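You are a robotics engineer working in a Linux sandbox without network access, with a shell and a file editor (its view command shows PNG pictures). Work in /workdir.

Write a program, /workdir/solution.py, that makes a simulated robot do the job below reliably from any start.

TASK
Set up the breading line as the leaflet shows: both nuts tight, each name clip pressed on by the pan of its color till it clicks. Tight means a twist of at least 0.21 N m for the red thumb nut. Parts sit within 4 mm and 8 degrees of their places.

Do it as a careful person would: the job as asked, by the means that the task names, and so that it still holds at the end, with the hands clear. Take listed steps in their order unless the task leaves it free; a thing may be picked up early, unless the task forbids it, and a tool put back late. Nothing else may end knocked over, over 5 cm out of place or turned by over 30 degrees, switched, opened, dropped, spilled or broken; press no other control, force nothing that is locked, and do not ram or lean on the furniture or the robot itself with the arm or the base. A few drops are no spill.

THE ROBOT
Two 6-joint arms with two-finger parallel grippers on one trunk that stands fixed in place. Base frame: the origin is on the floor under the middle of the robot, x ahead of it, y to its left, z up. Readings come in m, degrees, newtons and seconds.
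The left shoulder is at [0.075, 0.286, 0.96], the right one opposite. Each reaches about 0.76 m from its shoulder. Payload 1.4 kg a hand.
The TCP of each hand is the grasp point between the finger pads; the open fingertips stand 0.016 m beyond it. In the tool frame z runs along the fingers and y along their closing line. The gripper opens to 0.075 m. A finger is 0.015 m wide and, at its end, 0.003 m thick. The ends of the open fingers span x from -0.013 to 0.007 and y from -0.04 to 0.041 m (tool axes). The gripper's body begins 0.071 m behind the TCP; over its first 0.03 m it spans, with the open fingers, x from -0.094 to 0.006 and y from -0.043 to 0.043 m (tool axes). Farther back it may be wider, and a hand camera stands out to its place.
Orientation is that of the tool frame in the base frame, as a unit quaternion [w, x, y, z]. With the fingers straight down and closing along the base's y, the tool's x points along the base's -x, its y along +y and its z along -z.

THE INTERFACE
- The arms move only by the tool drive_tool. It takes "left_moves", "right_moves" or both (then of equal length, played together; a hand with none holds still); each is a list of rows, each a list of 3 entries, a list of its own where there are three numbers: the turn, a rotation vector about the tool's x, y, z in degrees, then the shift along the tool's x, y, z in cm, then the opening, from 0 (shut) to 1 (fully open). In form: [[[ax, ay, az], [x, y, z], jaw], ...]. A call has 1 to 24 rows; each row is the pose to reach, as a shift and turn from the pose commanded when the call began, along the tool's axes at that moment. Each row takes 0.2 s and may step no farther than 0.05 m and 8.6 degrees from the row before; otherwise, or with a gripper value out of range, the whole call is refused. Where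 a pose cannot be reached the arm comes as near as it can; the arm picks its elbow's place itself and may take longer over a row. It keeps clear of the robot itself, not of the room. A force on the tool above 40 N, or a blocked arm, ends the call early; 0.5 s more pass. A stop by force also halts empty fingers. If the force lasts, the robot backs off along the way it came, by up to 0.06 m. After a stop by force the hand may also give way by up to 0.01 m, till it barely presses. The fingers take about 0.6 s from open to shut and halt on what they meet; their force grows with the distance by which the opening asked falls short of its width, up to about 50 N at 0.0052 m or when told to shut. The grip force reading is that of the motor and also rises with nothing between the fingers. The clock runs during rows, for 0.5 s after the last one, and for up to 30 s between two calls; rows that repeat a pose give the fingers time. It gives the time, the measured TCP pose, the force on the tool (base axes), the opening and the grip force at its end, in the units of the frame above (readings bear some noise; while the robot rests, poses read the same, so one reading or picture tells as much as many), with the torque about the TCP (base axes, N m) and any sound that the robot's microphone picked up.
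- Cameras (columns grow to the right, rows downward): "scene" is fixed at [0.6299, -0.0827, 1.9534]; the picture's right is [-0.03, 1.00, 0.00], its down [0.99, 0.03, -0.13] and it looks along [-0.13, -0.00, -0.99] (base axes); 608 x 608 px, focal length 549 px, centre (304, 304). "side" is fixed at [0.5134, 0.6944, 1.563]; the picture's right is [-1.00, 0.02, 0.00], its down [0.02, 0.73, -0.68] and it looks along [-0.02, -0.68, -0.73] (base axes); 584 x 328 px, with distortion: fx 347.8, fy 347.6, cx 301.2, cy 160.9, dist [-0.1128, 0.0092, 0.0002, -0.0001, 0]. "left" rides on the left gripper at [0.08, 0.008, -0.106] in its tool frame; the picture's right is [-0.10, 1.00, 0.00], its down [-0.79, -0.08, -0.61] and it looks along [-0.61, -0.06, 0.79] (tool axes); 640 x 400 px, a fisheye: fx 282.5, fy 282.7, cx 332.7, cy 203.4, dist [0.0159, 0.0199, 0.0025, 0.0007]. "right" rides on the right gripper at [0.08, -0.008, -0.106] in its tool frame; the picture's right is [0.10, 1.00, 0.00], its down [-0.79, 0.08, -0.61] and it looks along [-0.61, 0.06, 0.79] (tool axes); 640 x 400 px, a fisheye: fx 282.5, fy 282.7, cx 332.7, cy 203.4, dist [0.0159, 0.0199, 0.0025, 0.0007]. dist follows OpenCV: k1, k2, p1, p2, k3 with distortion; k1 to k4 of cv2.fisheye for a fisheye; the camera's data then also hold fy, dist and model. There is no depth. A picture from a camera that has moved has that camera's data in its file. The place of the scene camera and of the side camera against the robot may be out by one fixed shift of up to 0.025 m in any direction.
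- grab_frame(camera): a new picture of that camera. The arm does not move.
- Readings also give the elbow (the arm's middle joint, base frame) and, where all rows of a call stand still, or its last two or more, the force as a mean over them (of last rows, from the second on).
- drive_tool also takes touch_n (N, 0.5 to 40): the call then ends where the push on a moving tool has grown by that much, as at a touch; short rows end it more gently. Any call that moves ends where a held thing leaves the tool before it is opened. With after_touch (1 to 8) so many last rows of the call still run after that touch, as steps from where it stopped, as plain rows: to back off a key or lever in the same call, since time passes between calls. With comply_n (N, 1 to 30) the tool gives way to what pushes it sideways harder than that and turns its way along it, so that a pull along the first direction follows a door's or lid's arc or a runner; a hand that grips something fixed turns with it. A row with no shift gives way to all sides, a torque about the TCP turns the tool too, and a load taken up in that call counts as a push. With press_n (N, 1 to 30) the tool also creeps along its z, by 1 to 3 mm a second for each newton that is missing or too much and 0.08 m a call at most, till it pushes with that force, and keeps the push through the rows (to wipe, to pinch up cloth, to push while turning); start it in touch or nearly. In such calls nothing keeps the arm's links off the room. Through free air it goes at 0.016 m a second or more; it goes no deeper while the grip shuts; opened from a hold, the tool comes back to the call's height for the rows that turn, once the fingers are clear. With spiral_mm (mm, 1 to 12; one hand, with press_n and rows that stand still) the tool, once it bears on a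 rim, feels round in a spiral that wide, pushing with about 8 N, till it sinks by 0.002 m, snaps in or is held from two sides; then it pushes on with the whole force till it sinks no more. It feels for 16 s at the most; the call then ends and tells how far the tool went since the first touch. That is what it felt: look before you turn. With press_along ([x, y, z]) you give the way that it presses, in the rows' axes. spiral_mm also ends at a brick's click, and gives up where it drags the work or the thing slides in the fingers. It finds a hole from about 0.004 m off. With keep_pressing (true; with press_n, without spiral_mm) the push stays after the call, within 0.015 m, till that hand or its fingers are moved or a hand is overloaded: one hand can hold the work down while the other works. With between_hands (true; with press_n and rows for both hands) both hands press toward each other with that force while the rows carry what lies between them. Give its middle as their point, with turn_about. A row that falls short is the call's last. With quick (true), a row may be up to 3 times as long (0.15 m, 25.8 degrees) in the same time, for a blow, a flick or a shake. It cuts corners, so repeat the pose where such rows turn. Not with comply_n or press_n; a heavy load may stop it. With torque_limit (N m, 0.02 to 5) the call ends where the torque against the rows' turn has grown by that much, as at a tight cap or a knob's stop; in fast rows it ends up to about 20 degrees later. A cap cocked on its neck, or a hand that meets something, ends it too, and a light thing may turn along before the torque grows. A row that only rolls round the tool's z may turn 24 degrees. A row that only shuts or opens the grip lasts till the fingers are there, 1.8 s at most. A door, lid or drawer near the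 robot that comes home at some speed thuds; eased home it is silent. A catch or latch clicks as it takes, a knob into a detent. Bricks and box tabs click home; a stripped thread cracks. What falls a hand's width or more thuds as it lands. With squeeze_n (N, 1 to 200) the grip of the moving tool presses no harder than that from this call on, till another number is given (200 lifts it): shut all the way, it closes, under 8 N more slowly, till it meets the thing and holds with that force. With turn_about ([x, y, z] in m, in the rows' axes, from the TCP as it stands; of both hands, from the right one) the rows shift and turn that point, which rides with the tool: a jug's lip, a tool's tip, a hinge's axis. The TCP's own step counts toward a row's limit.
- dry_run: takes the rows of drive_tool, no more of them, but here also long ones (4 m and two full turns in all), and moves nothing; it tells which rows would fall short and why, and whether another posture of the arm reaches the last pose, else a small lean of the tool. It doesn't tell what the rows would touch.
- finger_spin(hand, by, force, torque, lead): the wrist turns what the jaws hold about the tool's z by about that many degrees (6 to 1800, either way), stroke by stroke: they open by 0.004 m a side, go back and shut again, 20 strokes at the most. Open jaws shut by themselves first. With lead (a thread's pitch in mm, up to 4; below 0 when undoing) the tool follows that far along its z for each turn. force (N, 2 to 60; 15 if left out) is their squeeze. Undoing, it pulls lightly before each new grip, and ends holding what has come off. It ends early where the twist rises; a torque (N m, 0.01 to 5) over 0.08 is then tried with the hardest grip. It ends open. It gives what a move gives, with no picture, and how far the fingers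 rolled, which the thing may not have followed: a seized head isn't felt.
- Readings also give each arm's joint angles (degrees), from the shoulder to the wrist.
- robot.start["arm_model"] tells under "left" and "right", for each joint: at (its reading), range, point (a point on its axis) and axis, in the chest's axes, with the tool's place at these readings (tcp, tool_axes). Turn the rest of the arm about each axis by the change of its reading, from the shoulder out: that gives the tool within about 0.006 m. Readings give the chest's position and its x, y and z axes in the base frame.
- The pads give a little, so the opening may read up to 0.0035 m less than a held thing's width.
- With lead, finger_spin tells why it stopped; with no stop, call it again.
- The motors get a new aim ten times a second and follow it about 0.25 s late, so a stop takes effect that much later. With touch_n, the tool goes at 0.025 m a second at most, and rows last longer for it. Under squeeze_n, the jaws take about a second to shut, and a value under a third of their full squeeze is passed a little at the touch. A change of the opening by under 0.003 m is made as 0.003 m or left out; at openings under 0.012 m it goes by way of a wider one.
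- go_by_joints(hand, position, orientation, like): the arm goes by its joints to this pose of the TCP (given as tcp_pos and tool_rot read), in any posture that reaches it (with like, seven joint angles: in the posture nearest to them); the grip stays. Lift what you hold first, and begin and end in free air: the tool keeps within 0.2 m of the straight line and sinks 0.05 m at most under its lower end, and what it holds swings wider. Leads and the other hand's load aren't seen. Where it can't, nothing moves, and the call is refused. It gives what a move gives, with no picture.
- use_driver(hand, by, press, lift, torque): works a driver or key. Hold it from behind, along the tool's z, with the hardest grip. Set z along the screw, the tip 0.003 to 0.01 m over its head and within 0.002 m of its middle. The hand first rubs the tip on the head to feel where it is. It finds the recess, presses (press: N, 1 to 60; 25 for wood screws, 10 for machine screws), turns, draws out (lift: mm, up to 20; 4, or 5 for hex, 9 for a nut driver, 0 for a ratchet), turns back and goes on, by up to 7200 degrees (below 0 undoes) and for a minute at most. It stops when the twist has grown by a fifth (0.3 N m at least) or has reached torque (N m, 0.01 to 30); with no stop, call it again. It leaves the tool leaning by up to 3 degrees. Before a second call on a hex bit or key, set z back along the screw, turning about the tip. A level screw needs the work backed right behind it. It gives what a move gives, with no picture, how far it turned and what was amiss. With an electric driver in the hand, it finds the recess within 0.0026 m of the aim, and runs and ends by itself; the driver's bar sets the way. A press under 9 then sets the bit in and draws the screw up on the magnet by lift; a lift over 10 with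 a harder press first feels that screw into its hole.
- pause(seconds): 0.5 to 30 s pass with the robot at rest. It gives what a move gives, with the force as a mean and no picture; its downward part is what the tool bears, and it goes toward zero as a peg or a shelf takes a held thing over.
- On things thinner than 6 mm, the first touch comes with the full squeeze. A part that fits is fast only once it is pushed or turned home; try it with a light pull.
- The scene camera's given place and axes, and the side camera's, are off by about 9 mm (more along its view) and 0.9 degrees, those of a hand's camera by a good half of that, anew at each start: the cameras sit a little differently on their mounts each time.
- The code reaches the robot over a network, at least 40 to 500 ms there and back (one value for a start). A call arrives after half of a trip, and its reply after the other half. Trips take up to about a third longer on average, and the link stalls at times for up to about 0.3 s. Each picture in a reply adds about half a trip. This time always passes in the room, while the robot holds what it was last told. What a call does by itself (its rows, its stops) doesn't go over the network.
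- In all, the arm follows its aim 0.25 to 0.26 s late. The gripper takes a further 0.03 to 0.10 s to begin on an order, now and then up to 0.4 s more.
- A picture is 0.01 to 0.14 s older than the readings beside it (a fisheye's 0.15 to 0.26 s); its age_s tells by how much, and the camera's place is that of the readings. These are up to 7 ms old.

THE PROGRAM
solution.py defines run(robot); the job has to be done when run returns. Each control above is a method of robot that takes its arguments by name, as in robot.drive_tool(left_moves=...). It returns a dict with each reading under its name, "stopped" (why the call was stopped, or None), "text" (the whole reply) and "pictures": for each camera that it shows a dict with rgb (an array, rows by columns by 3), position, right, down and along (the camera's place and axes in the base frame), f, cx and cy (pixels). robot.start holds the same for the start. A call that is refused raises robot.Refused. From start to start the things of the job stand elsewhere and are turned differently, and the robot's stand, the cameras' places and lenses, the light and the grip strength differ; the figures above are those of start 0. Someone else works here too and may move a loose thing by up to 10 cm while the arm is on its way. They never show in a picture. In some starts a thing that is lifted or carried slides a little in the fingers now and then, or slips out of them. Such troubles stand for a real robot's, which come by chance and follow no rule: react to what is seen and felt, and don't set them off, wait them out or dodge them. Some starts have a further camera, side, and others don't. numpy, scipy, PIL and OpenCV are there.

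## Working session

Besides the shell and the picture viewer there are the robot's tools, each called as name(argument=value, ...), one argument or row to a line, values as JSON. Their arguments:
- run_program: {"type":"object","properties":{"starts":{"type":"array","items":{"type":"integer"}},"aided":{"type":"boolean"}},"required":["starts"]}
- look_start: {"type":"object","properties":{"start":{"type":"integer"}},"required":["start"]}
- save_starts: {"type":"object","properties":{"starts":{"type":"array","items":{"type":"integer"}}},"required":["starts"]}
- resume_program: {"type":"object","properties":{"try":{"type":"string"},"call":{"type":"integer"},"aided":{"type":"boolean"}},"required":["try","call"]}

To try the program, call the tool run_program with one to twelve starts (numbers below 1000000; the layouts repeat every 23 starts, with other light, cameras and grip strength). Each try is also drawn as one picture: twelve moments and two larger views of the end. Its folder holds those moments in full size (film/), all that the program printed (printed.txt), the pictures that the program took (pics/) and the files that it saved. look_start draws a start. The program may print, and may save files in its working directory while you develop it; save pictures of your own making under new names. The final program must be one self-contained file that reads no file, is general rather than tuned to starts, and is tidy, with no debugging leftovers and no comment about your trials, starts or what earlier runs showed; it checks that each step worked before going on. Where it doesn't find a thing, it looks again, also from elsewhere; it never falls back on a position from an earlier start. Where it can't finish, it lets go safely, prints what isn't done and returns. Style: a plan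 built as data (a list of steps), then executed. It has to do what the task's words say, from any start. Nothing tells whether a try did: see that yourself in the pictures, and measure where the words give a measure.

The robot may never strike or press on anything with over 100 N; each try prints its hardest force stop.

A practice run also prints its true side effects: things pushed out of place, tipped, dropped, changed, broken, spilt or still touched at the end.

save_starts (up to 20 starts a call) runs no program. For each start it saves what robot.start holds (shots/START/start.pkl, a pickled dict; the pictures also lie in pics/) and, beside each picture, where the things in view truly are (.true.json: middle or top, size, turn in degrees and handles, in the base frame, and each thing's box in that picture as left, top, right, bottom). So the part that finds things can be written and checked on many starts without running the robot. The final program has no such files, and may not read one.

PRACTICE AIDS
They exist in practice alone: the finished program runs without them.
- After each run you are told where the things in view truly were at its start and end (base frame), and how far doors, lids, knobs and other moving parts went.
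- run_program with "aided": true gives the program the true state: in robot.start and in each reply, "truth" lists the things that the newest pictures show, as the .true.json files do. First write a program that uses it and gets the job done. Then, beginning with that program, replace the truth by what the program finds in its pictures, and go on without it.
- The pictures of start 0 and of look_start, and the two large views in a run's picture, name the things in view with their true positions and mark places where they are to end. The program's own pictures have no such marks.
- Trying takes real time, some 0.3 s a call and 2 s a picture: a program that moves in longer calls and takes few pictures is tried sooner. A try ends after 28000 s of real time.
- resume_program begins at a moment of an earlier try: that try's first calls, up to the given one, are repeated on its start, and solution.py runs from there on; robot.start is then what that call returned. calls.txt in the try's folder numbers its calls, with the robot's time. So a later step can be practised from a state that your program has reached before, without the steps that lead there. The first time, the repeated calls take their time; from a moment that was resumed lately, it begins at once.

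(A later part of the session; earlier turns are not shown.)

```bash
cd /workdir; cat src/d_view.py src/e_gripper.py src/f_arm.py
```

```text
# ---------------------------------------------------------------- pictures and fitting shapes to them

EDGE_CONTRAST = 3.0


class View:
    """One picture with its camera's lens and stated pose."""

    def __init__(self, picture):
        self.rgb = np.ascontiguousarray(picture["rgb"])
        u, _, vt = np.linalg.svd(np.array([picture["right"], picture["down"], picture["along"]]).T)
        self.stated = pose(picture["position"], u @ vt)
        self.focal = np.array([picture["f"], picture.get("fy", picture["f"])])
        self.centre = np.array([picture["cx"], picture["cy"]])
        self.dist = picture.get("dist")
        self.fisheye = picture.get("model") == "fisheye"
        self.smooth = cv2.GaussianBlur(self.rgb.astype(np.float32), (0, 0), 0.6)
        self.usable = np.zeros(self.rgb.shape[:2], np.uint8)
        self.usable[3:-3, 3:-3] = 1
        if self.fisheye:
            lit = (cv2.blur(self.smooth.max(-1), (5, 5)) > 14).astype(np.uint8)
            self.usable &= cv2.erode(lit, np.ones((7, 7), np.uint8))

    def project(self, points):
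        """The pixels of points given in the camera's axes."""
        plane, depth = points[..., :2], points[..., 2:]
        if self.fisheye:
            radius = length(plane)[..., None] + 1e-12
            angle = np.arctan2(radius, depth)
            plane = plane / radius * angle * np.polyval([*self.dist[3::-1], 1], np.minimum(angle, 1.6) ** 2)
        else:
            plane = plane / np.maximum(depth, 1e-3)
            if self.dist is not None:
                square = np.minimum((plane ** 2).sum(-1, keepdims=True), 2.0)
                plane = plane * (1 + square * (self.dist[0] + square * self.dist[1]))
        return self.centre + self.focal * plane

    def shows(self, pixels):
        height, width = self.usable.shape
        column, row = np.clip(pixels + 0.5, 0, (width - 1, height - 1)).astype(int).T
        return self.usable[row, column].T > 0

    def sample(self, pixels):
        pixels = pixels.astype(np.float32)
        return cv2.remap(self.smooth, pixels[..., 0], pixels[..., 1], cv2.INTER_CUBIC,
                         borderMode=cv2.BORDER_REPLICATE)

    def from_above(self, camera, grid):
        """The picture's colours at a grid of points, and where it shows them."""
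        points = apply(inverse(camera), grid)
        pixels = self.project(points)
        return self.sample(pixels), self.shows(pixels) & (points[..., 2] > 0)

    def edge_profiles(self, pixels, normals, reach):
        """Offsets along each normal, and the strength (0 to 1) of an edge across it at each offset."""
        offsets = np.arange(-reach - 1, reach + 1.1, 0.5)
        line = pixels[:, None] + offsets[None, :, None] * normals[:, None]
        along = (normals[:, ::-1] * (1, -1))[:, None]
        colour = sum(self.sample(line + k * along) for k in (-2, -1, 0, 1, 2)) / 5
        slope = length(colour[:, 4:] - colour[:, :-4]) + length(colour[:, 3:-1] - colour[:, 1:-3])
        contrast = slope / np.sqrt(colour[:, 2:-2].mean(-1).clip(0) + 20)
        return offsets[2:-2], contrast ** 2 / (contrast ** 2 + EDGE_CONTRAST ** 2)


class Body:
    """A shape at a pose, with the doubt about that pose. It may ride on another body or on the camera.
    Rounded edges make a thing look a little smaller or larger than it is; its stretch takes that up."""

    def __init__(self, name, shape, at, spread, carrier=None):
        self.name, self.shape, self.pose, self.carrier = name, shape, at, carrier
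        self.stretch, self.cov = np.zeros(3), np.zeros((9, 9))
        self.doubt(spread)
        self.seen = self.matched = 0.0

    def doubt(self, deviations):
        """Sets the doubt about the pose, from standard deviations or a covariance."""
        self.cov[:6], self.cov[:, :6] = 0, 0
        self.cov[:6, :6] = np.diag(deviations ** 2) if deviations.ndim == 1 else deviations

    def move_to(self, at):
        """Sets the pose; the doubt about it turns along."""
        turned = at[:3, :3] @ self.pose[:3, :3].T
        turned = block_diag(turned, turned, np.eye(3))
        self.pose, self.cov = at, turned @ self.cov @ turned.T

    @property
    def agreement(self):
        return self.matched / max(self.seen, 1e-6)


def spread(shift, height, tilt, yaw):
    """Standard deviations of a pose, from mm and degrees."""
    return np.array([shift * MM, shift * MM, height * MM, tilt * DEG, tilt * DEG, yaw * DEG])


class Fit:
    """Moves a camera and bodies, within their covariances, till the bodies' edges lie on the picture's.
    Screens are further bodies that only hide what lies behind them."""

    def __init__(self, view, camera, camera_cov, bodies, screens=()):
        self.view, self.bodies, self.screens = view, bodies, screens
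        self.starts = [camera] + [body.pose for body in bodies]
        names = ["camera"] + [body.name for body in bodies]
        self.carriers = np.array([names.index(body.carrier) if body.carrier in names else -1 for body in bodies])
        self.prior = block_diag(camera_cov, np.zeros((3, 3)), *[body.cov for body in bodies])
        self.prior += 1e-14 * np.eye(len(self.prior))
        self.stiffness = np.linalg.inv(self.prior)
        self.state = np.zeros(len(self.prior))
        self.cov = self.prior
        self.camera = camera

    def poses(self, state):
        poses = [nudge(start, step[:6]) for start, step in zip(self.starts, state.reshape(-1, 9))]
        return poses[0], [at if k < 0 else poses[k] @ inverse(self.starts[k]) @ at
                          for k, at in zip(self.carriers, poses[1:])]

    def choose_samples(self):
        """Keeps the edge samples that nothing hides."""
        camera, poses = self.poses(self.state)
        eye, into_camera = camera[:3, 3], inverse(camera)
        edges = [body.shape.edges(apply(inverse(at), eye)) for body, at in zip(self.bodies, poses)]
        owner = np.concatenate([np.full(len(points), k) for k, (points, _) in enumerate(edges)])
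        world = np.vstack([apply(at, points) for at, (points, _) in zip(poses, edges)])
        keep = np.flatnonzero(self.view.shows(self.view.project(apply(into_camera, world))))
        for body, at in [*zip(self.bodies, poses), *((body, body.pose) for body in self.screens)]:
            keep = keep[~body.shape.hides(apply(inverse(at), eye), apply(inverse(at), world[keep]))]
        self.owner = owner[keep]
        self.points = np.vstack([points for points, _ in edges])[keep]
        self.steps = np.vstack([steps for _, steps in edges])[keep]

    def linearise(self, state):
        """The samples' pixels, normals and weights, and how the state moves them along the normals."""
        camera, poses = self.poses(state)
        at = np.array(poses)[self.owner]
        stretches = state.reshape(-1, 9)[1:, 6:] + [body.stretch for body in self.bodies]
        arm = np.einsum("nij,nj->ni", at[:, :3, :3], self.points * (1 + stretches[self.owner]))
        sight = arm + at[:, :3, 3] - camera[:3, 3]
        pixels = self.view.project(sight @ camera[:3, :3])
        slopes = np.stack([self.view.project((sight + 1e-5 * axis) @ camera[:3, :3]) - pixels
                           for axis in np.eye(3)], -1) / 1e-5
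        along = np.einsum("nij,njk,nk->ni", slopes, at[:, :3, :3], self.steps)
        normals = unit(along[:, ::-1] * (1, -1))
        push = np.einsum("ni,nij->nj", normals, slopes)
        swell = np.einsum("ni,nij->nj", push, at[:, :3, :3]) * self.points
        jacobian = np.zeros((len(pixels), len(poses) + 1, 9))
        jacobian[np.arange(len(pixels)), self.owner + 1] = np.c_[push, np.cross(arm, push), swell]
        jacobian[:, 0, :6] = -np.c_[push, np.cross(sight, push)]
        for k in set(self.carriers) - {-1}:
            riding = self.carriers[self.owner] == k
            lever = sight[riding] + camera[:3, 3] - [camera, *poses][k][:3, 3]
            jacobian[riding, k, :6] += np.c_[push[riding], np.cross(lever, push[riding])]
        return pixels, normals, np.minimum(length(along) / 5, 1.0), jacobian.reshape(len(pixels), -1)

    def search(self, draws=3000, best=5):
        """The most promising of many states drawn from the prior."""
        pixels, normals, weight, jacobian = self.linearise(self.state)
        random = np.random.default_rng(0)
        pick = random.random(len(weight)) < weight * 500 / weight.sum()
        pixels, normals, jacobian = pixels[pick], normals[pick], jacobian[pick]
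        white = random.standard_normal((draws, len(self.state))) * random.uniform(0.3, 1.3, (draws, 1))
        states = white @ np.linalg.cholesky(self.prior).T
        shifts = states @ jacobian.T
        reach = int(np.clip(np.percentile(np.abs(shifts), 99), 6, 70))
        _, strength = self.view.edge_profiles(pixels, normals, reach)
        width = 1 + 2 * max(2, reach // 4)
        strength = cv2.blur(cv2.dilate(strength, np.ones((1, width), np.uint8)), (width, 1))
        index = np.clip((shifts + reach) * 2 + 0.5, 0, 4 * reach).astype(int)
        return states[np.argsort(-strength[np.arange(len(pixels)), index].sum(1))[:best]]

    def settle(self, state, widths):
        """Pulls the samples onto nearby edges, from ever nearer by. Gives the state and its score."""
        for width in widths:
            pixels, normals, weight, jacobian = self.linearise(state)
            offsets, strength = self.view.edge_profiles(pixels, normals, int(2 * width + 2))
            before, middle, after = strength[:, :-2], strength[:, 1:-1], strength[:, 2:]
            peaks = middle * ((middle > before) & (middle >= after))
            places = offsets[1:-1] + 0.25 * ((after - before) / (2 * middle - before - after + 1e-6)).clip(-1, 1)
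            for _ in range(3):
                pull = peaks * np.exp(-0.5 * (places / width) ** 2)
                total = pull.sum(1)
                miss = (pull * places).sum(1) / (total + 1e-9)
                trust = weight * total / (total + 0.3) / max(width, 0.8) ** 2
                normal = (jacobian.T * trust) @ jacobian + self.stiffness
                step = np.linalg.solve(normal, jacobian.T @ (trust * miss) - self.stiffness @ state)
                state = state + step
                places = places - (jacobian @ step)[:, None]
        self.cov, self.weight = np.linalg.inv(normal), weight
        self.match = (peaks * np.exp(-0.5 * places ** 2)).max(1)
        return state, weight @ self.match - 0.25 * state @ self.stiffness @ state

    def solve(self, search=False):
        """Does the fit and writes the results to self.camera and the bodies."""
        self.choose_samples()
        if len(self.owner) >= 10:
            tries = [self.settle(self.state, (4, 2.5, 1.5))]
            if search:
                tries += [self.settle(state, (6, 4, 2.5, 1.5)) for state in self.search()]
            self.state = max(tries, key=lambda outcome: outcome[1])[0]
            self.choose_samples()
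        for body in self.bodies:
            body.seen = body.matched = 0.0
        self.score = 0.0
        if len(self.owner) >= 10:
            self.state, self.score = self.settle(self.state, (2, 1.4, 1.0, 0.8))
            self.camera, poses = self.poses(self.state)
            for k, (body, at) in enumerate(zip(self.bodies, poses)):
                own, block = self.owner == k, slice(9 * k + 9, 9 * k + 18)
                body.pose, body.cov = at, self.cov[block, block].copy()
                body.stretch = body.stretch + self.state[block][6:]
                body.seen, body.matched = self.weight[own].sum(), self.weight[own] @ self.match[own]
        return self


# ---------------------------------------------------------------- the gripper's own shape (tool axes)

FULL_OPENING = 0.075
FINGERTIP = 0.016
FINGER_FRONT = 6.8
# Cuts through a finger in mm: z, x of its back edge, y of its inner and its outer face from the pad.
FINGER_CUTS = np.array([[16, -5.6, -0.3, 2.8], [-10, -30, 1.1, 7.2], [-30, -46.2, 2.1, 15.6],
                        [-50, -85, 3.1, 24], [-66, -94, 3.1, 25]])
PALM = [(-94, 7), (-44, 44), (-101, -60)]
WRIST_BOX = [(-76, -12), (-32, 32), (-200, -101)]
CAMERA = [(68, 92), (-20, 20), (-118, -94)], [(0, 80), (-12, 12), (-125, -100)]


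def finger_point(x, y, z, side, opening):
    return x, side * (y + opening / 2 / MM), z


def finger_edges(opening):
    """The edges of both fingers that the hand's own camera sees."""
    outer = [(6.4, y, z) for z, _, _, y in FINGER_CUTS[:4]]
    inner = [(7, 3.1, -50), (6, -0.3, 16)] + [(x, y, z) for z, x, y, _ in FINGER_CUTS[:3]]
    end = [(6.7, 0.4, 16), (6.7, 2.2, 16)]
    return Shape(lines=[[finger_point(*point, side, opening) for point in line]
                        for side in (-1, 1) for line in (outer, inner, end)], spacing=1.5)


def gripper_pieces(opening):
    """The corners of convex pieces that make up the fingers and the palm."""
    pieces = [[finger_point(x, y, z, side, opening)
               for z, back, *faces in pair for x in (FINGER_FRONT, back) for y in faces]
              for side in (-1, 1) for pair in zip(FINGER_CUTS, FINGER_CUTS[1:])]
    return np.array(pieces + [list(itertools.product(*box)) for box in (PALM, WRIST_BOX)]) * MM


def fill(corners, count):
    """A grid of points through a piece with eight corners."""
    share = np.linspace([1, 0], [0, 1], count)
    return np.einsum("ai,bj,ck,ijkx->abcx", share, share, share, corners.reshape(2, 2, 2, 3)).reshape(-1, 3)


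def mask_gripper(view, mount, opening):
    """Marks what the hand's own gripper covers in its camera's picture."""
    covered = np.zeros_like(view.usable)
    for corners in gripper_pieces(opening):
        pixels = view.project(apply(inverse(mount), fill(corners, 4)))
        cv2.fillConvexPoly(covered, cv2.convexHull(pixels.round().astype(np.int32)), 1)
    view.usable &= 1 - cv2.dilate(covered, np.ones((7, 7), np.uint8))


# ---------------------------------------------------------------- one arm

FRICTION = np.array([0.5, 1.35, 0.8, 0.65, 0.55, 0.8])
STIFFNESS = np.array([80, 80, 80, 10, 10, 10]) * DEG
LAG_ROWS = np.array([0, 0, 0, 0.65, 0.65, 0.65])
DROOP = np.array([0, -0.3, -0.15, 0, 0, 0])
# What is unknown of an arm: six joint offsets, its foot's shift, and how shoulder and elbow sag.
ARM_DOUBT = np.array([2, 1.5, 1.5, 2, 2, 3.5, 0.015, 0.015, 0.003, 0.7, 0.7])
JOINT_PLAY = np.array([0.15, 0.15, 0.15, 0.3, 0.3, 0.4])
USABLE = JOINT_RANGE + [[3, -3], [3, -3], [17, -3], [2, -2], [3, -3], [2, -2]]
SCATTER = np.array([0.12, 0.25, 0.25, 0.25, 0.15, 0.15])
LOOSE, SNUG = spread(7, 7, 4, 4), spread(1, 2, 1.5, 1.2)
# The most that a row may shift the tool, turn it, and turn a joint.
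BRISK, STEADY, GENTLE = (0.03, 5.5, 5.5), (0.01, 3.5, 3.5), (0.004, 2, 2)
PARKED = np.array([-75, 0, 85, 80, 90, 0.0])


class Trouble(Exception):
    """A step did not go as meant."""


def sag(joints, errors):
    upper = np.sin(joints[..., 1:2] * DEG)
    fore = np.sin((joints[..., 1:2] + joints[..., 2:3] - 14) * DEG)
    return errors[9] * (upper + fore) / 2 * np.eye(6)[1] + errors[10] * fore * np.eye(6)[2]


class Arm:
    """Knows where its tool truly is, and moves it in spite of soft, sticking joints."""

    def __init__(self, robot, hand):
        self.robot, self.hand = robot, hand
        self.heard = ""
        self.read(robot.start)
        self.stated_mount = inverse(forward(hand, self.joints)) @ View(robot.start["pictures"][hand]).stated
        self.mount = self.stated_mount
        self.errors, self.error_cov = np.zeros(len(ARM_DOUBT)), np.diag(ARM_DOUBT ** 2)
        self.residual = np.zeros(6)
        self.bias, self.band = DROOP, FRICTION
        self.command, self.jaw = self.joints, FULL_OPENING
        self.load, self.empty_bias = None, DROOP

    def read(self, reply):
        w, x, y, z = reply[self.hand + "_tool_rot"]
        tool = pose(reply[self.hand + "_tcp_pos"], Rotation.from_quat([x, y, z, w]).as_matrix())
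        self.joints = self.sharpened(np.delete(reply[self.hand + "_joint angles"], 2), tool)
        self.opening = reply[self.hand + "_opening"]
        self.reply = reply
        self.heard += str(reply.get("heard", ""))

    def sharpened(self, joints, tool):
        """Rounded joint readings, made finer by the tool's pose that was read with them."""
        weights = 1 / spread(0.06, 0.06, 0.05, 0.05)
        slopes = tool_jacobian(self.hand, joints) * weights[:, None]
        miss = weights * gap(tool, forward(self.hand, joints))
        return joints + np.linalg.solve(slopes.T @ slopes + np.eye(6) / 0.05 ** 2, slopes.T @ miss)

    # Between readings and true poses.

    def modelled(self, joints, errors):
        tool = forward(self.hand, joints + errors[:6] + sag(joints, errors))
        return pose(tool[:3, 3] + errors[6:9], tool[:3, :3])

    def tool_at(self, joints):
        return nudge(self.modelled(joints, self.errors), self.residual)

    @property
    def tool(self):
        return self.tool_at(self.joints)

    def joints_for(self, tools):
        """The readings that put the tool truly at these poses, and the arm's length to spare."""
        tools = np.array(tools)
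        tools[..., :3, 3] -= self.residual[:3] + self.errors[6:9]
        tools[..., :3, :3] = turn(-self.residual[3:]) @ tools[..., :3, :3]
        joints, spare = backward(self.hand, tools)
        joints = joints - self.errors[:6]
        return joints - sag(joints - sag(joints, self.errors), self.errors), spare

    def picture(self):
        """A new picture of the hand's camera, with the joint readings that go with it."""
        view = View(self.robot.grab_frame(camera=self.hand)["pictures"][self.hand])
        self.joints = self.sharpened(self.joints, view.stated @ inverse(self.stated_mount))
        return view

    def camera_belief(self):
        """The camera's likely pose, its covariance, and how the arm's errors move it."""
        camera = self.modelled(self.joints, self.errors) @ self.mount
        slopes = np.array([gap(self.modelled(self.joints, self.errors + 1e-4 * step) @ self.mount, camera)
                           for step in np.eye(len(self.errors))]).T / 1e-4
        play = slopes[:, :6] * JOINT_PLAY
        cov = slopes @ self.error_cov @ slopes.T + play @ play.T + np.diag(spread(0.7, 0.7, 0.1, 0.1) ** 2)
        return camera, cov, slopes

    def learn_camera(self, found, found_cov):
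        """Takes in where a picture showed the camera to be."""
        camera, cov, slopes = self.camera_belief()
        gain = self.error_cov @ slopes.T @ np.linalg.inv(cov)
        self.errors = self.errors + gain @ gap(found, camera)
        self.error_cov = self.error_cov - gain @ (cov - found_cov) @ gain.T + np.diag((ARM_DOUBT / 60) ** 2)
        self.residual = gap(found @ inverse(self.mount), self.modelled(self.joints, self.errors))

    def find_mount(self):
        """Finds the camera's true place on the hand from the fingers' outline. Gives how well it fits."""
        view, along = self.picture(), self.stated_mount[:3, 2]
        cov = np.diag(spread(3.5, 3.5, 0.4, 0.4) ** 2)
        cov[:3, :3] += np.outer(along, along) * (9 * MM) ** 2
        fingers = Body("fingers", finger_edges(self.opening), np.eye(4), np.zeros(6))
        fit = Fit(view, self.stated_mount, cov, [fingers]).solve(search=True)
        return fit.camera, fingers.agreement

    # Moving.

    def send(self, commands, hold=0, **options):
        """Plays joint commands as rows, in as many calls as it takes."""
        rows, before = [], self.command
        for command in commands:
            step = gap(forward(self.hand, command), forward(self.hand, before))
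            count = int(max(length(step[:3]) / 0.04, length(step[3:]) / DEG / 7)) + 1
            rows += list(np.linspace(before, command, count + 1)[1:])
            before = command
        rows += [before] * hold
        for first in range(0, len(rows), 24):
            batch, origin = rows[first:first + 24], inverse(forward(self.hand, self.command))
            steps = [origin @ forward(self.hand, row) for row in batch]
            moves = [[(turn_vector(step[:3, :3]) / DEG).tolist(), (step[:3, 3] * 100).tolist(),
                      float(np.clip(self.jaw / FULL_OPENING, 0, 1))] for step in steps]
            self.read(self.robot.drive_tool(**{self.hand + "_moves": moves}, **options))
            self.command = batch[-1]
            if self.reply["stopped"]:
                reason = self.reply["stopped"]
                self.resync()
                raise Trouble(f"the {self.hand} arm was stopped: {reason}")

    def resync(self):
        """Sets the arm's command to where the arm is."""
        tool, self.command = forward(self.hand, self.joints), self.joints
        x, y, z, w = Rotation.from_matrix(tool[:3, :3]).as_quat().tolist()
        self.read(self.robot.go_by_joints(hand=self.hand, position=tool[:3, 3].tolist(), orientation=[w, x, y, z]))

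    def paced(self, path, pace):
        """Readings for each row along a path from here, eased in and out."""
        path = np.vstack([self.joints, np.clip(path, *USABLE.T)])
        path = np.vstack([np.linspace(a, b, int(np.abs(b - a).max() / 10) + 2)[:-1] for a, b in zip(path, path[1:])]
                         + [path[-1]])
        steps = np.array([tool_jacobian(self.hand, a) @ (b - a) for a, b in zip(path, path[1:])])
        sizes = np.c_[length(steps[:, :3]), length(steps[:, 3:]) / DEG, np.abs(np.diff(path, axis=0)).max(1)]
        along = np.r_[0, np.cumsum((sizes / pace).max(1) + 1e-9)]
        rows = np.arange(int(along[-1]) + 3)
        done = np.cumsum(np.minimum(np.minimum(rows, rows[::-1]) + 1, 3))
        return np.array([np.interp(done / done[-1] * along[-1], along, column) for column in path.T]).T

    def commands_for(self, rows):
        """Commands for rows of readings, each joint leading by as much as friction and lag hold it back."""
        rest, heading, rests, headings = self.joints, np.zeros(6), [], []
        for joints in rows:
            moving = np.abs(joints - rest) > 0.05
            heading, rest = np.where(moving, np.sign(joints - rest), heading), np.where(moving, joints, rest)
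            rests.append(rest)
            headings.append(heading)
        rests = np.vstack([self.joints, rests, rest])
        headings = np.vstack([headings, heading, heading])
        speeds = np.gradient(rests, axis=0)
        return rests + self.bias + headings * self.band + speeds * LAG_ROWS, rests, heading

    def follow(self, path, pace=GENTLE, push=0):
        """Moves along a path, and learns from where the joints come to rest."""
        commands, (start, *_, rest), heading = self.commands_for(self.paced(path, pace))
        self.send([*commands, commands[-1], rest + self.bias] + self.effort(-push * EZ, rest))
        stuck = np.abs(self.joints - start) < np.minimum(0.08, 0.4 * np.abs(rest - start))
        short = np.abs(heading) * (rest - self.joints) + 0.2 * FRICTION * heading * stuck
        self.bias = self.bias + 0.45 * short
        self.band = np.clip(self.band + 0.25 * heading * short, 0.3 * FRICTION, 1.7 * FRICTION)

    def bear(self, path, force=(0, 0, 0), pace=GENTLE, **options):
        """Moves in touch with something, and leaves the joints bearing on it with a force."""
        commands, rests, _ = self.commands_for(self.paced(path, pace))
        self.send(commands + [self.effort(force, joints) for joints in rests], hold=1, **options)

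    def effort(self, force, joints):
        """How far the commands must lead for the tool to bear with a force."""
        return force @ tool_jacobian(self.hand, joints)[:3] / DEG / STIFFNESS

    def relax(self):
        self.send(np.linspace(self.command, self.joints + self.bias, 4)[1:], hold=1)

    def straight(self, start, end):
        """The readings along a straight line between two true poses."""
        way = gap(end, start)
        count = int(max(length(way[:3]) / 0.01, length(way[3:]) / DEG / 5)) + 1
        return np.clip(self.joints_for([nudge(start, way * k / count) for k in range(count + 1)])[0], *USABLE.T)

    def swing(self, joints):
        self.follow([joints], BRISK)

    def line(self, tool, pace=GENTLE):
        self.follow(self.straight(self.tool, tool)[1:], pace)

    def settle(self, tool, tolerance=SNUG, tries=8):
        """Moves to a true pose and corrects, with the joints best fit for it, till it is within tolerance."""
        if length(gap(tool, self.tool) / LOOSE) > 1:
            self.line(tool)
        for _ in range(tries):
            miss = gap(tool, self.tool) / tolerance
            if length(miss) < 1:
                return True
            slopes, choices = tool_jacobian(self.hand, self.joints) / tolerance[:, None], []
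            for used in list(itertools.product((0, 1), repeat=6))[1:]:
                step = np.linalg.solve((slopes * used).T @ (slopes * used) + 0.01 * np.eye(6), (slopes * used).T @ miss)
                choices.append((length(miss - slopes @ step) ** 2 + 0.5 * np.sum((slopes * used * SCATTER) ** 2), step))
            step = min(choices, key=lambda choice: choice[0])[1]
            self.follow([self.joints + step])
        return length(gap(tool, self.tool) / tolerance) < 1

    def grip(self, opening, **options):
        self.jaw = opening
        self.send([self.command], hold=1, **options)

    def slide(self, middle, offset, push):
        """Bears down lightly and slides toward a place beside the one that the middle readings give."""
        aim = nudge(forward(self.hand, middle), np.r_[offset, 0, 0, 0])
        aim[2, 3] = forward(self.hand, self.joints)[2, 3] - 0.5 * MM
        self.follow([backward(self.hand, aim)[0]], push=push)
```

```bash
cd /workdir; cat src/g_parts.py src/h_find.py src/i_world.py
```

```text
# ---------------------------------------------------------------- the parts (mm, from the middle of the foot)

DECK, FLOOR = 58, 5
WINDOWS = (-105, 0, 105)
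STUD_X, STUD_Y, STUD_TOP = 110, 98, 76
RIB_Y, RIB_TOP = -98, 63.5
CUP_HOLE = (187.5, 30)


def frame_shape():
    deck = (DECK - 2.6, DECK)
    cuts = [-165] + [x + side * 45.6 for x in WINDOWS for side in (-1, 1)] + [220]
    boxes = [(-165, 220, -115, -73.5, *deck), (-165, 220, 73.5, 118, *deck), (-165, 220, -115, 118, 2.3, FLOOR)]
    boxes += [(x0, x1, -74, 74, *deck) for x0, x1 in zip(cuts[::2], cuts[1::2])]
    boxes += [(x, x + 2.7, -115, 118, 3, DECK - 1) for x in (-165, 217.3)]
    boxes += [(x - 15, x + 15, RIB_Y - 3.75, RIB_Y + 3.75, DECK - 1, RIB_TOP) for x in WINDOWS]
    studs = [(x, STUD_Y, 3.7, DECK, STUD_TOP) for x in (-STUD_X, STUD_X)]
    return Shape(boxes, studs, [ring(*CUP_HOLE, DECK, 21)], spacing=4)


def guard_shape():
    holes = [ring(x, 0, 5, 4.8, 12) for x in (-STUD_X, STUD_X)]
    return Shape([(-140, 140, -15.5, 19.5, 0, 5), (-85, 85, 4.3, 8.3, 1, 75)], lines=holes, spacing=3)


def pan_shape():
    rims = [[(x * 50.5, y * 78, z) for x, y in ((-1, -1), (1, -1), (1, 1), (-1, 1), (-1, -1))] for z in (48, 50)]
    blocks = [(-38.5, 38.5, -65, 65, 0, 2)]
    for side in (-1, 1):
        for inner, outer, z in ((0, 8, (48, 50)), (-1, 1, (25, 48)), (-3.5, -1.5, (0, 25))):
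            blocks += [(*sorted((side * (42.5 + inner), side * (42.5 + outer))), -70 - outer, 70 + outer, *z),
                       (-42.5 - outer, 42.5 + outer, *sorted((side * (70 + inner), side * (70 + outer))), *z)]
    return Shape(lines=rims + rounded(42.5, 70, 50, 8) + rounded(38.5, 65, 0, 8), blocks=blocks, spacing=3)


def grid_shape(bars, half):
    boxes = [(x - half, x + half, -60, 60, 9, 12) for x in np.linspace(half - 33.3, 33.3 - half, bars)]
    for side in (-1, 1):
        boxes += [(-33, 33, side * 52 - 2, side * 52 + 2, 4, 9), (-2, 2, *sorted((side * 36, side * 57.5)), 9, 42)]
    return Shape(boxes, spacing=3)


def bridge_shape():
    return Shape([(-16.5, 16.5, -60, 60, 10.5, 13.5), (-16.5, -14, -60, 60, 0, 12.5),
                  (14, 16.5, -60, 60, 0, 12.5), (-2, 2, -20, 20, 12.5, 30)])


def leaflet_shape():
    sheet = [[(x * 210, y * 134, y * 265) for x, y in ((-1, 0), (1, 0), (1, 1), (-1, 1), (-1, 0))]]
    return Shape(lines=sheet, blocks=[(-210, 210, 27 * k + 27, 195, 0, 53 * k + 53) for k in range(5)], spacing=6)


PINCH = pose((0, 0, -0.009))
PITCHES = (-25, -12, 0, 10, 20, 28, 35, 41, 46, 50, 54, 59, 65, 72)
# Fingers that shut askew on a part turn it their way; that takes one which is out of square reach.
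TWISTS = (0, -15, 15, -30, 30)


def hand_pose(point, heading, pitch):
    """The tool's pose when its fingertips pinch at a point, close level and lean toward a heading."""
    return pose(point, rot_z(heading) @ rot_y(-pitch) @ FINGERS_DOWN) @ PINCH


class Kind:
    """What alike parts share.
    face: the rectangle (x0, x1, y0, y1) and the height that show from above.
    period: the turn in degrees that leaves the part the same, 0 for a round one.
    holds: where the fingers may pinch it (x, y, z), the heading along its faces there, its width, a cost.
    wobble: by how many degrees it may sit askew between the pads."""

    def __init__(self, shape, face, period, holds, squeeze=200, wobble=1.5):
        self.shape, self.period, self.squeeze, self.wobble = shape, period, squeeze, wobble
        self.outline, self.face_height = np.reshape(face[:4], (2, 2)) * MM, face[4] * MM
        self.footprint = np.array(list(itertools.product(*np.linspace(*self.outline.T, 13).T, [0])))
        self.turns = np.array([pose(rotation=rot_z(angle)) for angle in range(0, 360, period or 15)])
        ways = [([hand_pose(np.multiply(point, MM), heading + flip + twist, pitch) for twist in TWISTS],
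                 width * MM, cost + (pitch / 40) ** 2 + max(0, pitch - 50) / 4)
                for *point, heading, width, cost in holds for flip in (0, 180) for pitch in PITCHES]
        self.approaches, self.widths, self.costs = map(np.array, zip(*ways))
        self.grasps, self.pitches = self.approaches[:, 0], np.resize(PITCHES, len(ways))
        turned = (self.turns[:, None] @ self.grasps).reshape(len(self.turns), -1, 16)
        self.twins = np.array([length(rows[:, None] - turned[0]).argmin(1) for rows in turned])

    def turned_round(self, at):
        """The pose at which the part has the same outline, but faces the other way."""
        middle = pose((*self.outline.mean(1), 0))
        return at @ middle @ pose(rotation=rot_z(180)) @ inverse(middle)

    def alike(self, at, other):
        """Whether the part's outline is much the same at two poses."""
        askew = abs(wrap(yaw_of(at) - yaw_of(other), 180)) if self.period else 0
        return length(gap(at, other)[:3]) < 0.008 and askew < 6

    def any_turn(self, costs):
        """Costs by grasp, where each of the turns that leave the part the same will do."""
        return costs[..., self.twins].min(-2)


FRAME = Kind(frame_shape(), (-165, 220, -115, 120, DECK), 360,
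             [(x, y, DECK - 2, 90, 14, abs(x - 27) / 50) for x in (-52.5, 52.5) for y in (-52, -35, 35, 52)])
GUARD = Kind(guard_shape(), (-140, 140, -15.5, 19.5, 5), 360,
             [(x, 6.25, 62, 0, 3.5, abs(x) / 70) for x in (-70, -45, -20, 0, 20, 45, 70)], wobble=0.7)
NUT = Kind(Shape(posts=[(0, 0, 13.8, 4.7, 16), (0, 0, 9.4, 0, 4.7)], lines=[ring(0, 0, 16, 4.4, 12)]), (-14, 14, -14, 14, 14), 0,
           [(0, 0, 11.5, heading, 28, 0) for heading in range(0, 180, 15)])
PAN = Kind(pan_shape(), (-50.5, 50.5, -78, 78, 50), 180,
           [(x, y, 48, 90, 8, abs(y) / 50) for x in (-46.5, 46.5) for y in (-48, -24, 0, 24, 48)]
           + [(x, y, 48, 0, 8, 0.8 + abs(x) / 50) for x in (-22, 0, 22) for y in (-74, 74)], wobble=3)
TABS = [(0, y, 34, heading, width, cost) for y in (-46, 46) for heading, width, cost in ((90, 4, 0), (0, 21.5, 1))]
SIFTER = Kind(grid_shape(9, 2.5), (-33, 33, -60, 60, 12), 180, TABS)
DRAINER = Kind(grid_shape(5, 1.7), (-33, 33, -60, 60, 12), 180, TABS)
BRIDGE = Kind(bridge_shape(), (-16.5, 16.5, -60, 60, 12), 180, [(0, 0, 25, 90, 4, 0), (0, 0, 25, 0, 40, 1.5)])
CLIP = Kind(Shape([(-26, 26, -10, 10, 0, 14)]), (-26, 26, -10, 10, 12), 180,
            [(0, 0, 11.5, 0, 20, 0), (0, 0, 11.5, 90, 52, 0.5)])
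CUP = Kind(Shape(posts=[(0, 0, 19.5, 0, 85)], lines=[ring(0, 0, 85, 17.5)], spacing=3), (-20, 20, -20, 20, 85), 0,
           [(0, 0, 70, heading, 39, 0) for heading in range(0, 180, 15)], 25)
LEAFLET = leaflet_shape()

# Colours against the table's, as logarithms: brightness, red over green, green over blue.
STEEL, WHITE, YELLOW, ORANGE = (0.55, 0, 0), (0.7, 0.02, 0.04), (0.3, 0.18, 0.9), (0.3, 0.5, 0.4)
RED, GREEN, BLUE, PURPLE = (0.05, 0.72, 0.08), (0.14, -0.4, 0.35), (-0.13, -0.33, -0.37), (-0.07, 0.2, -0.3)

PARTS = [("frame", FRAME, STEEL), ("white pan", PAN, WHITE), ("yellow pan", PAN, YELLOW),
         ("orange pan", PAN, ORANGE), ("guard", GUARD, STEEL), ("sifting grid", SIFTER, BLUE),
         ("draining grid", DRAINER, PURPLE), ("bridge 1", BRIDGE, GREEN), ("bridge 2", BRIDGE, GREEN),
         ("nut 1", NUT, RED), ("nut 2", NUT, RED), ("egg clip", CLIP, YELLOW), ("crumbs clip", CLIP, ORANGE),
         ("starch clip", CLIP, WHITE), ("cup", CUP, STEEL)]


# ---------------------------------------------------------------- finding parts anywhere on the table

CELL = 0.003
GROUND = np.stack(np.meshgrid(np.arange(0.17, 0.95, CELL), np.arange(-0.8, 0.8, CELL), indexing="ij"), -1)


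def outside(kind, points):
    """How far points, given in a part's own x and y, lie outside its outline."""
    if kind.period == 0:
        return length(points) - kind.outline[0, 1]
    return np.maximum(kind.outline[:, 0] - points, points - kind.outline[:, 1]).max(-1)


def likeness(tints, colour):
    """From 0 to 1, how well tints agree with a colour."""
    brightness, chroma, wanted = tints[..., 0], tints[..., 1:], np.array(colour[1:])
    if length(wanted) < 0.1:
        return np.clip(brightness / (0.6 * colour[0]) - 0.3, 0, 1) * np.exp(-(length(chroma - wanted) / 0.16) ** 2)
    along = chroma @ unit(wanted)
    across = length(chroma - along[..., None] * unit(wanted))
    return np.clip(1.6 * along / length(wanted) - 0.2, 0, 1) * np.exp(-(across / (0.3 * along.clip(0.2))) ** 2)


class Chart:
    """A picture redrawn as seen from above, to search for parts by their colour and outline."""

    def __init__(self, view, camera):
        self.view, self.camera = view, camera
        colours, shown = self.layer(TABLE)
        middle = shown & (np.abs(GROUND[..., 0] - 0.58) < 0.2) & (np.abs(GROUND[..., 1]) < 0.6)
        self.table = np.median(colours[middle], 0)

    def layer(self, height):
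        return self.view.from_above(self.camera, np.dstack([GROUND, np.full(GROUND.shape[:2], height)]))

    def tints(self, height):
        colours, shown = self.layer(height)
        red, green, blue = np.moveaxis(np.log((colours.clip(0) + 4) / (self.table + 4)), -1, 0)
        return np.dstack([(red + green + blue) / 3, red - green, green - blue]) * shown[..., None]

    def covered(self, shape, at, height):
        """Which cells of the layer at this height a part covers in the picture."""
        eye, points = self.camera[:3, 3], apply(at, shape.points)
        spots = eye[:2] + (points[:, :2] - eye[:2]) * ((eye[2] - height) / (eye[2] - points[:, 2:]))
        cells = ((spots - GROUND[0, 0]) / CELL).round().astype(np.int32)[:, ::-1]
        return cv2.fillConvexPoly(np.zeros(GROUND.shape[:2], np.uint8), cv2.convexHull(cells), 1) > 0

    def candidates(self, kind, colour, floor, others, count=4):
        """Likely poses of a part that stands at this height, the best first, each with its score."""
        height = floor + kind.face_height
        tints = self.tints(height)
        free = ~np.any([self.covered(*other, height) for other in others] + [tints[..., 0] == 0], 0)
        inner = (likeness(tints, colour) * free).astype(np.float32)
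        strange = (1 - np.exp(-(length(tints * (0.3, 1, 1)) / 0.15) ** 2)) * free
        outer = np.maximum(inner, 0.5 * strange).astype(np.float32)
        bands = [(inner, -1, 0, 1), (outer, 0.003, 0.014, -1)]
        if kind is CUP:
            glint = (tints[..., 0] * free).astype(np.float32)
            bands = [(glint, -0.004, 0.001, 2), (glint, -0.012, -0.005, -1), (glint, 0.003, 0.008, -1),
                     (strange.astype(np.float32), -1, 0.02, -1)]
        half = int(length(np.abs(kind.outline).max(1)) / CELL) + 8
        cells = np.stack(np.mgrid[-half:half + 1, -half:half + 1], -1) * CELL
        yaws = np.arange(0, max(kind.period, 1), 6 if half > 45 else 12)
        scores = np.zeros((len(yaws), *inner.shape), np.float32)
        for score, yaw in zip(scores, yaws):
            beyond = outside(kind, cells @ rot_z(yaw)[:2, :2])
            for image, low, high, weight in bands:
                band = ((beyond > low) & (beyond <= high)).astype(np.float32)
                score += cv2.filter2D(image, -1, band * (weight / band.sum()), borderType=cv2.BORDER_CONSTANT)
        best, found = scores.max(0), []
        for _ in range(count):
            cell = np.unravel_index(best.argmax(), best.shape)
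            found.append((flat_pose(*GROUND[cell], yaws[scores[:, cell[0], cell[1]].argmax()], floor), best[cell]))
            best[length(GROUND - GROUND[cell]) < 0.03] = -9
        return found

    def find(self, kind, colour, others, floor=TABLE, camera_doubt=np.zeros(6)):
        """The best fit of a part among its candidates: its pose, a mark of up to 1, and the camera's pose."""
        results, found = [], self.candidates(kind, colour, floor, others)
        for at, score in found:
            if score < found[0][1] - 0.3:
                break
            for start in [at, kind.turned_round(at)][:1 + (kind.period == 360)]:
                body = Body("part", kind.shape, start, spread(5, 0.3, 0.2, 5 * (kind.period > 0)))
                fit = Fit(self.view, self.camera, np.diag(camera_doubt ** 2), [body]).solve(search=True)
                results.append((body.pose, 0.7 * body.agreement + 0.3 * score, fit.camera))
        return max(results, key=lambda result: result[1])

    def find_leaflet(self, frame):
        """The leaflet, which stands somewhere behind the frame, by its outline."""
        x, y = apply(frame, (*FRAME.outline.mean(1), 0))[:2]
        starts = itertools.product((0.19, 0.25), (-0.12, 0, 0.12), (-102, -90, -78))
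        sheets = [Body("leaflet", LEAFLET, flat_pose(x + ahead, y + aside, yaw), spread(25, 1, 0.7, 4))
                  for ahead, aside, yaw in starts]
        return max(sheets, key=lambda sheet: Fit(self.view, self.camera, np.zeros((6, 6)), [sheet]).solve(True).score)


# ---------------------------------------------------------------- what is where

SURVEYED = spread(3, 0.3, 0.2, 2)
RESTING = spread(0.25, 0.05, 0.03, 0.12)
SLIPPING = spread(0.1, 0.4, 0.3, 0.2)
SEEN, WELL_SEEN = 0.3, 0.55


class Part(Body):
    def __init__(self, name, kind, colour):
        super().__init__(name, kind.shape, None, SURVEYED)
        self.kind, self.colour = kind, colour
        self.holder = self.in_hand = self.seat = None
        if kind is not FRAME:
            self.cov[6:, 6:] = np.diag((0.5 * MM / np.abs(kind.shape.bounds).max(0)) ** 2)

    def loosen(self, slide, pivot):
        """Sets the doubt about a held part to how far it may have slid and pivoted between the pads."""
        tool = self.pose @ inverse(self.in_hand)
        lever = self.pose[:3, 3] - (tool @ inverse(PINCH))[:3, 3]
        axes, wobble = tool[:3, :3].T, self.kind.wobble
        ways = np.block([[axes, 0 * axes], [np.cross(axes, lever), axes]])
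        ways *= np.r_[np.array([slide, 0.4, slide]) * MM, np.array([wobble, pivot, wobble]) * DEG][:, None]
        self.doubt(ways.T @ ways)

    def confirm(self):
        """Makes sure that the last picture showed the part where it is taken to be."""
        if self.agreement < SEEN:
            raise Trouble(f"the {self.name} is not where it was expected")


class World:
    """The parts' poses, kept up to date from the scene camera and the hands' cameras."""

    def __init__(self, robot):
        self.robot = robot
        self.parts = {name: Part(name, kind, colour) for name, kind, colour in PARTS}
        self.frame = self.parts["frame"]
        self.scene_camera = None
        self.arms = [Arm(robot, hand) for hand in SIDE]

    def seated(self):
        return [part for part in self.parts.values() if part.seat]

    def loose(self):
        """The parts that stand on the table, but for the frame."""
        return [part for part in self.parts.values() if not part.carrier and part is not self.frame]

    def things(self, without=None):
        things = [(part.shape, part.pose) for part in self.parts.values() if part is not without and not part.holder]
        return things + [(LEAFLET, self.leaflet @ pose((0, -0.04, 0)))]

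    def terrain(self, without=None):
        return Terrain(self.things(without))

    def floor_room(self, poses, part, frames=()):
        """How far a part at each of the poses would be from other things, and from the frame at further poses."""
        free = np.ones(TERRAIN_SIZE, np.uint8)
        for shape, at in self.things(without=part) + [(FRAME.shape, at) for at in frames]:
            paint(free, apply(at, shape.points), 0)
        cells = cells_of(placed(poses, part.kind.footprint))
        return cv2.distanceTransform(free, cv2.DIST_L2, 3)[cells[..., 0], cells[..., 1]].min(-1) * MM

    def over_table(self, poses, part):
        """Whether a part at each of the poses would stand where the table is known to be."""
        cells = cells_of(placed(poses, part.kind.footprint))
        return self.table[cells[..., 0], cells[..., 1]].all(-1)

    def outline_table(self):
        """The table is known to lie under the parts and between them."""
        points = np.vstack([apply(part.pose, part.kind.footprint) for part in self.parts.values()])
        self.table = paint(np.zeros(TERRAIN_SIZE, np.uint8), points, 1)

    def move_frame(self, to):
        shift = to @ inverse(self.frame.pose)
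        for part in self.parts.values():
            if part is self.frame or part.carrier == "frame":
                part.pose = shift @ part.pose

    def scene_view(self):
        return View(self.robot.grab_frame(camera="scene")["pictures"]["scene"])

    def survey(self):
        """Finds all parts in the scene camera's picture, and by their sizes that camera's height."""
        view = self.scene_view()
        self.frame.pose, _, camera = Chart(view, view.stated).find(FRAME, STEEL, [], TABLE, spread(0, 20, 0, 0))
        chart = Chart(view, camera)
        self.leaflet = chart.find_leaflet(self.frame.pose).pose
        self.find_loose(chart)
        for part in self.parts.values():
            part.doubt(spread(8, 0.2, 0.1, 2))
        fit = Fit(view, camera, np.diag(spread(0, 6, 0.4, 0) ** 2), list(self.parts.values())).solve()
        self.scene_camera = fit.camera
        for part in self.parts.values():
            part.doubt(SURVEYED)
        self.frame.doubt(RESTING)
        self.outline_table()

    def find_loose(self, chart):
        others = [(LEAFLET, self.leaflet)] + [(part.shape, part.pose) for part in self.parts.values() if part not in self.loose()]
        for part in self.loose():
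            found, part.mark, _ = chart.find(part.kind, part.colour, others)
            if part.pose is None or part.mark > 0.35 and not part.kind.alike(found, part.pose):
                part.pose = found
            part.doubt(SURVEYED)
            others.append((part.shape, part.pose))

    def survey_again(self):
        """Finds the frame and the loose parts anew, since any of them may have been moved."""
        view = self.scene_view()
        chart = Chart(view, self.scene_camera)
        self.frame.doubt(spread(8, 0.2, 0.1, 4))
        Fit(view, self.scene_camera, np.zeros((6, 6)), [part for part in self.parts.values() if part not in self.loose()]).solve(True)
        if self.frame.agreement < SEEN:
            self.move_frame(chart.find(FRAME, STEEL, [])[0])
        self.frame.doubt(SURVEYED)
        self.find_loose(chart)

    def look(self, arm, target=None):
        """Updates the arm's true pose and the parts' from a picture of the hand's camera.
        With a target the fit searches widely, and for that part once more if it is not well seen."""
        view = arm.picture()
        mask_gripper(view, arm.mount, arm.opening)
        camera, cov, _ = arm.camera_belief()
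        bodies = [part for part in self.parts.values() if part.holder in (None, arm)]
        for part in bodies:
            part.cov[:6, :6] += np.diag((SLIPPING if part.holder else RESTING) ** 2)
            if part.holder:
                part.move_to(camera @ inverse(arm.mount) @ part.in_hand)
        fit = Fit(view, camera, cov, bodies).solve(search=target is not None)
        arm.learn_camera(fit.camera, fit.cov[:6, :6])
        if target and target is not self.frame and target.agreement < WELL_SEEN:
            self.look_closer(fit, target, target.pose)
        if arm.load:
            arm.load.in_hand = inverse(arm.tool) @ arm.load.pose
        return fit

    def look_closer(self, fit, part, start):
        """Searches a picture for one part, far around a pose. Tells whether that fits clearly better."""
        trial = copy.copy(part)
        trial.pose, trial.cov, trial.carrier = start, part.cov.copy(), None
        if part.holder:
            trial.loosen(4, 8)
        else:
            trial.doubt(spread(6, 3, 3, 6) if part.carrier else spread(8, 0.3, 0.2, 8))
        Fit(fit.view, fit.camera, np.zeros((6, 6)), [trial], [body for body in fit.bodies if body is not part]).solve(True)
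        better = trial.agreement > part.agreement + 0.08 and trial.seen > 0.6 * part.seen
        if better:
            vars(part).update(vars(trial), carrier=part.carrier)
        return better
```

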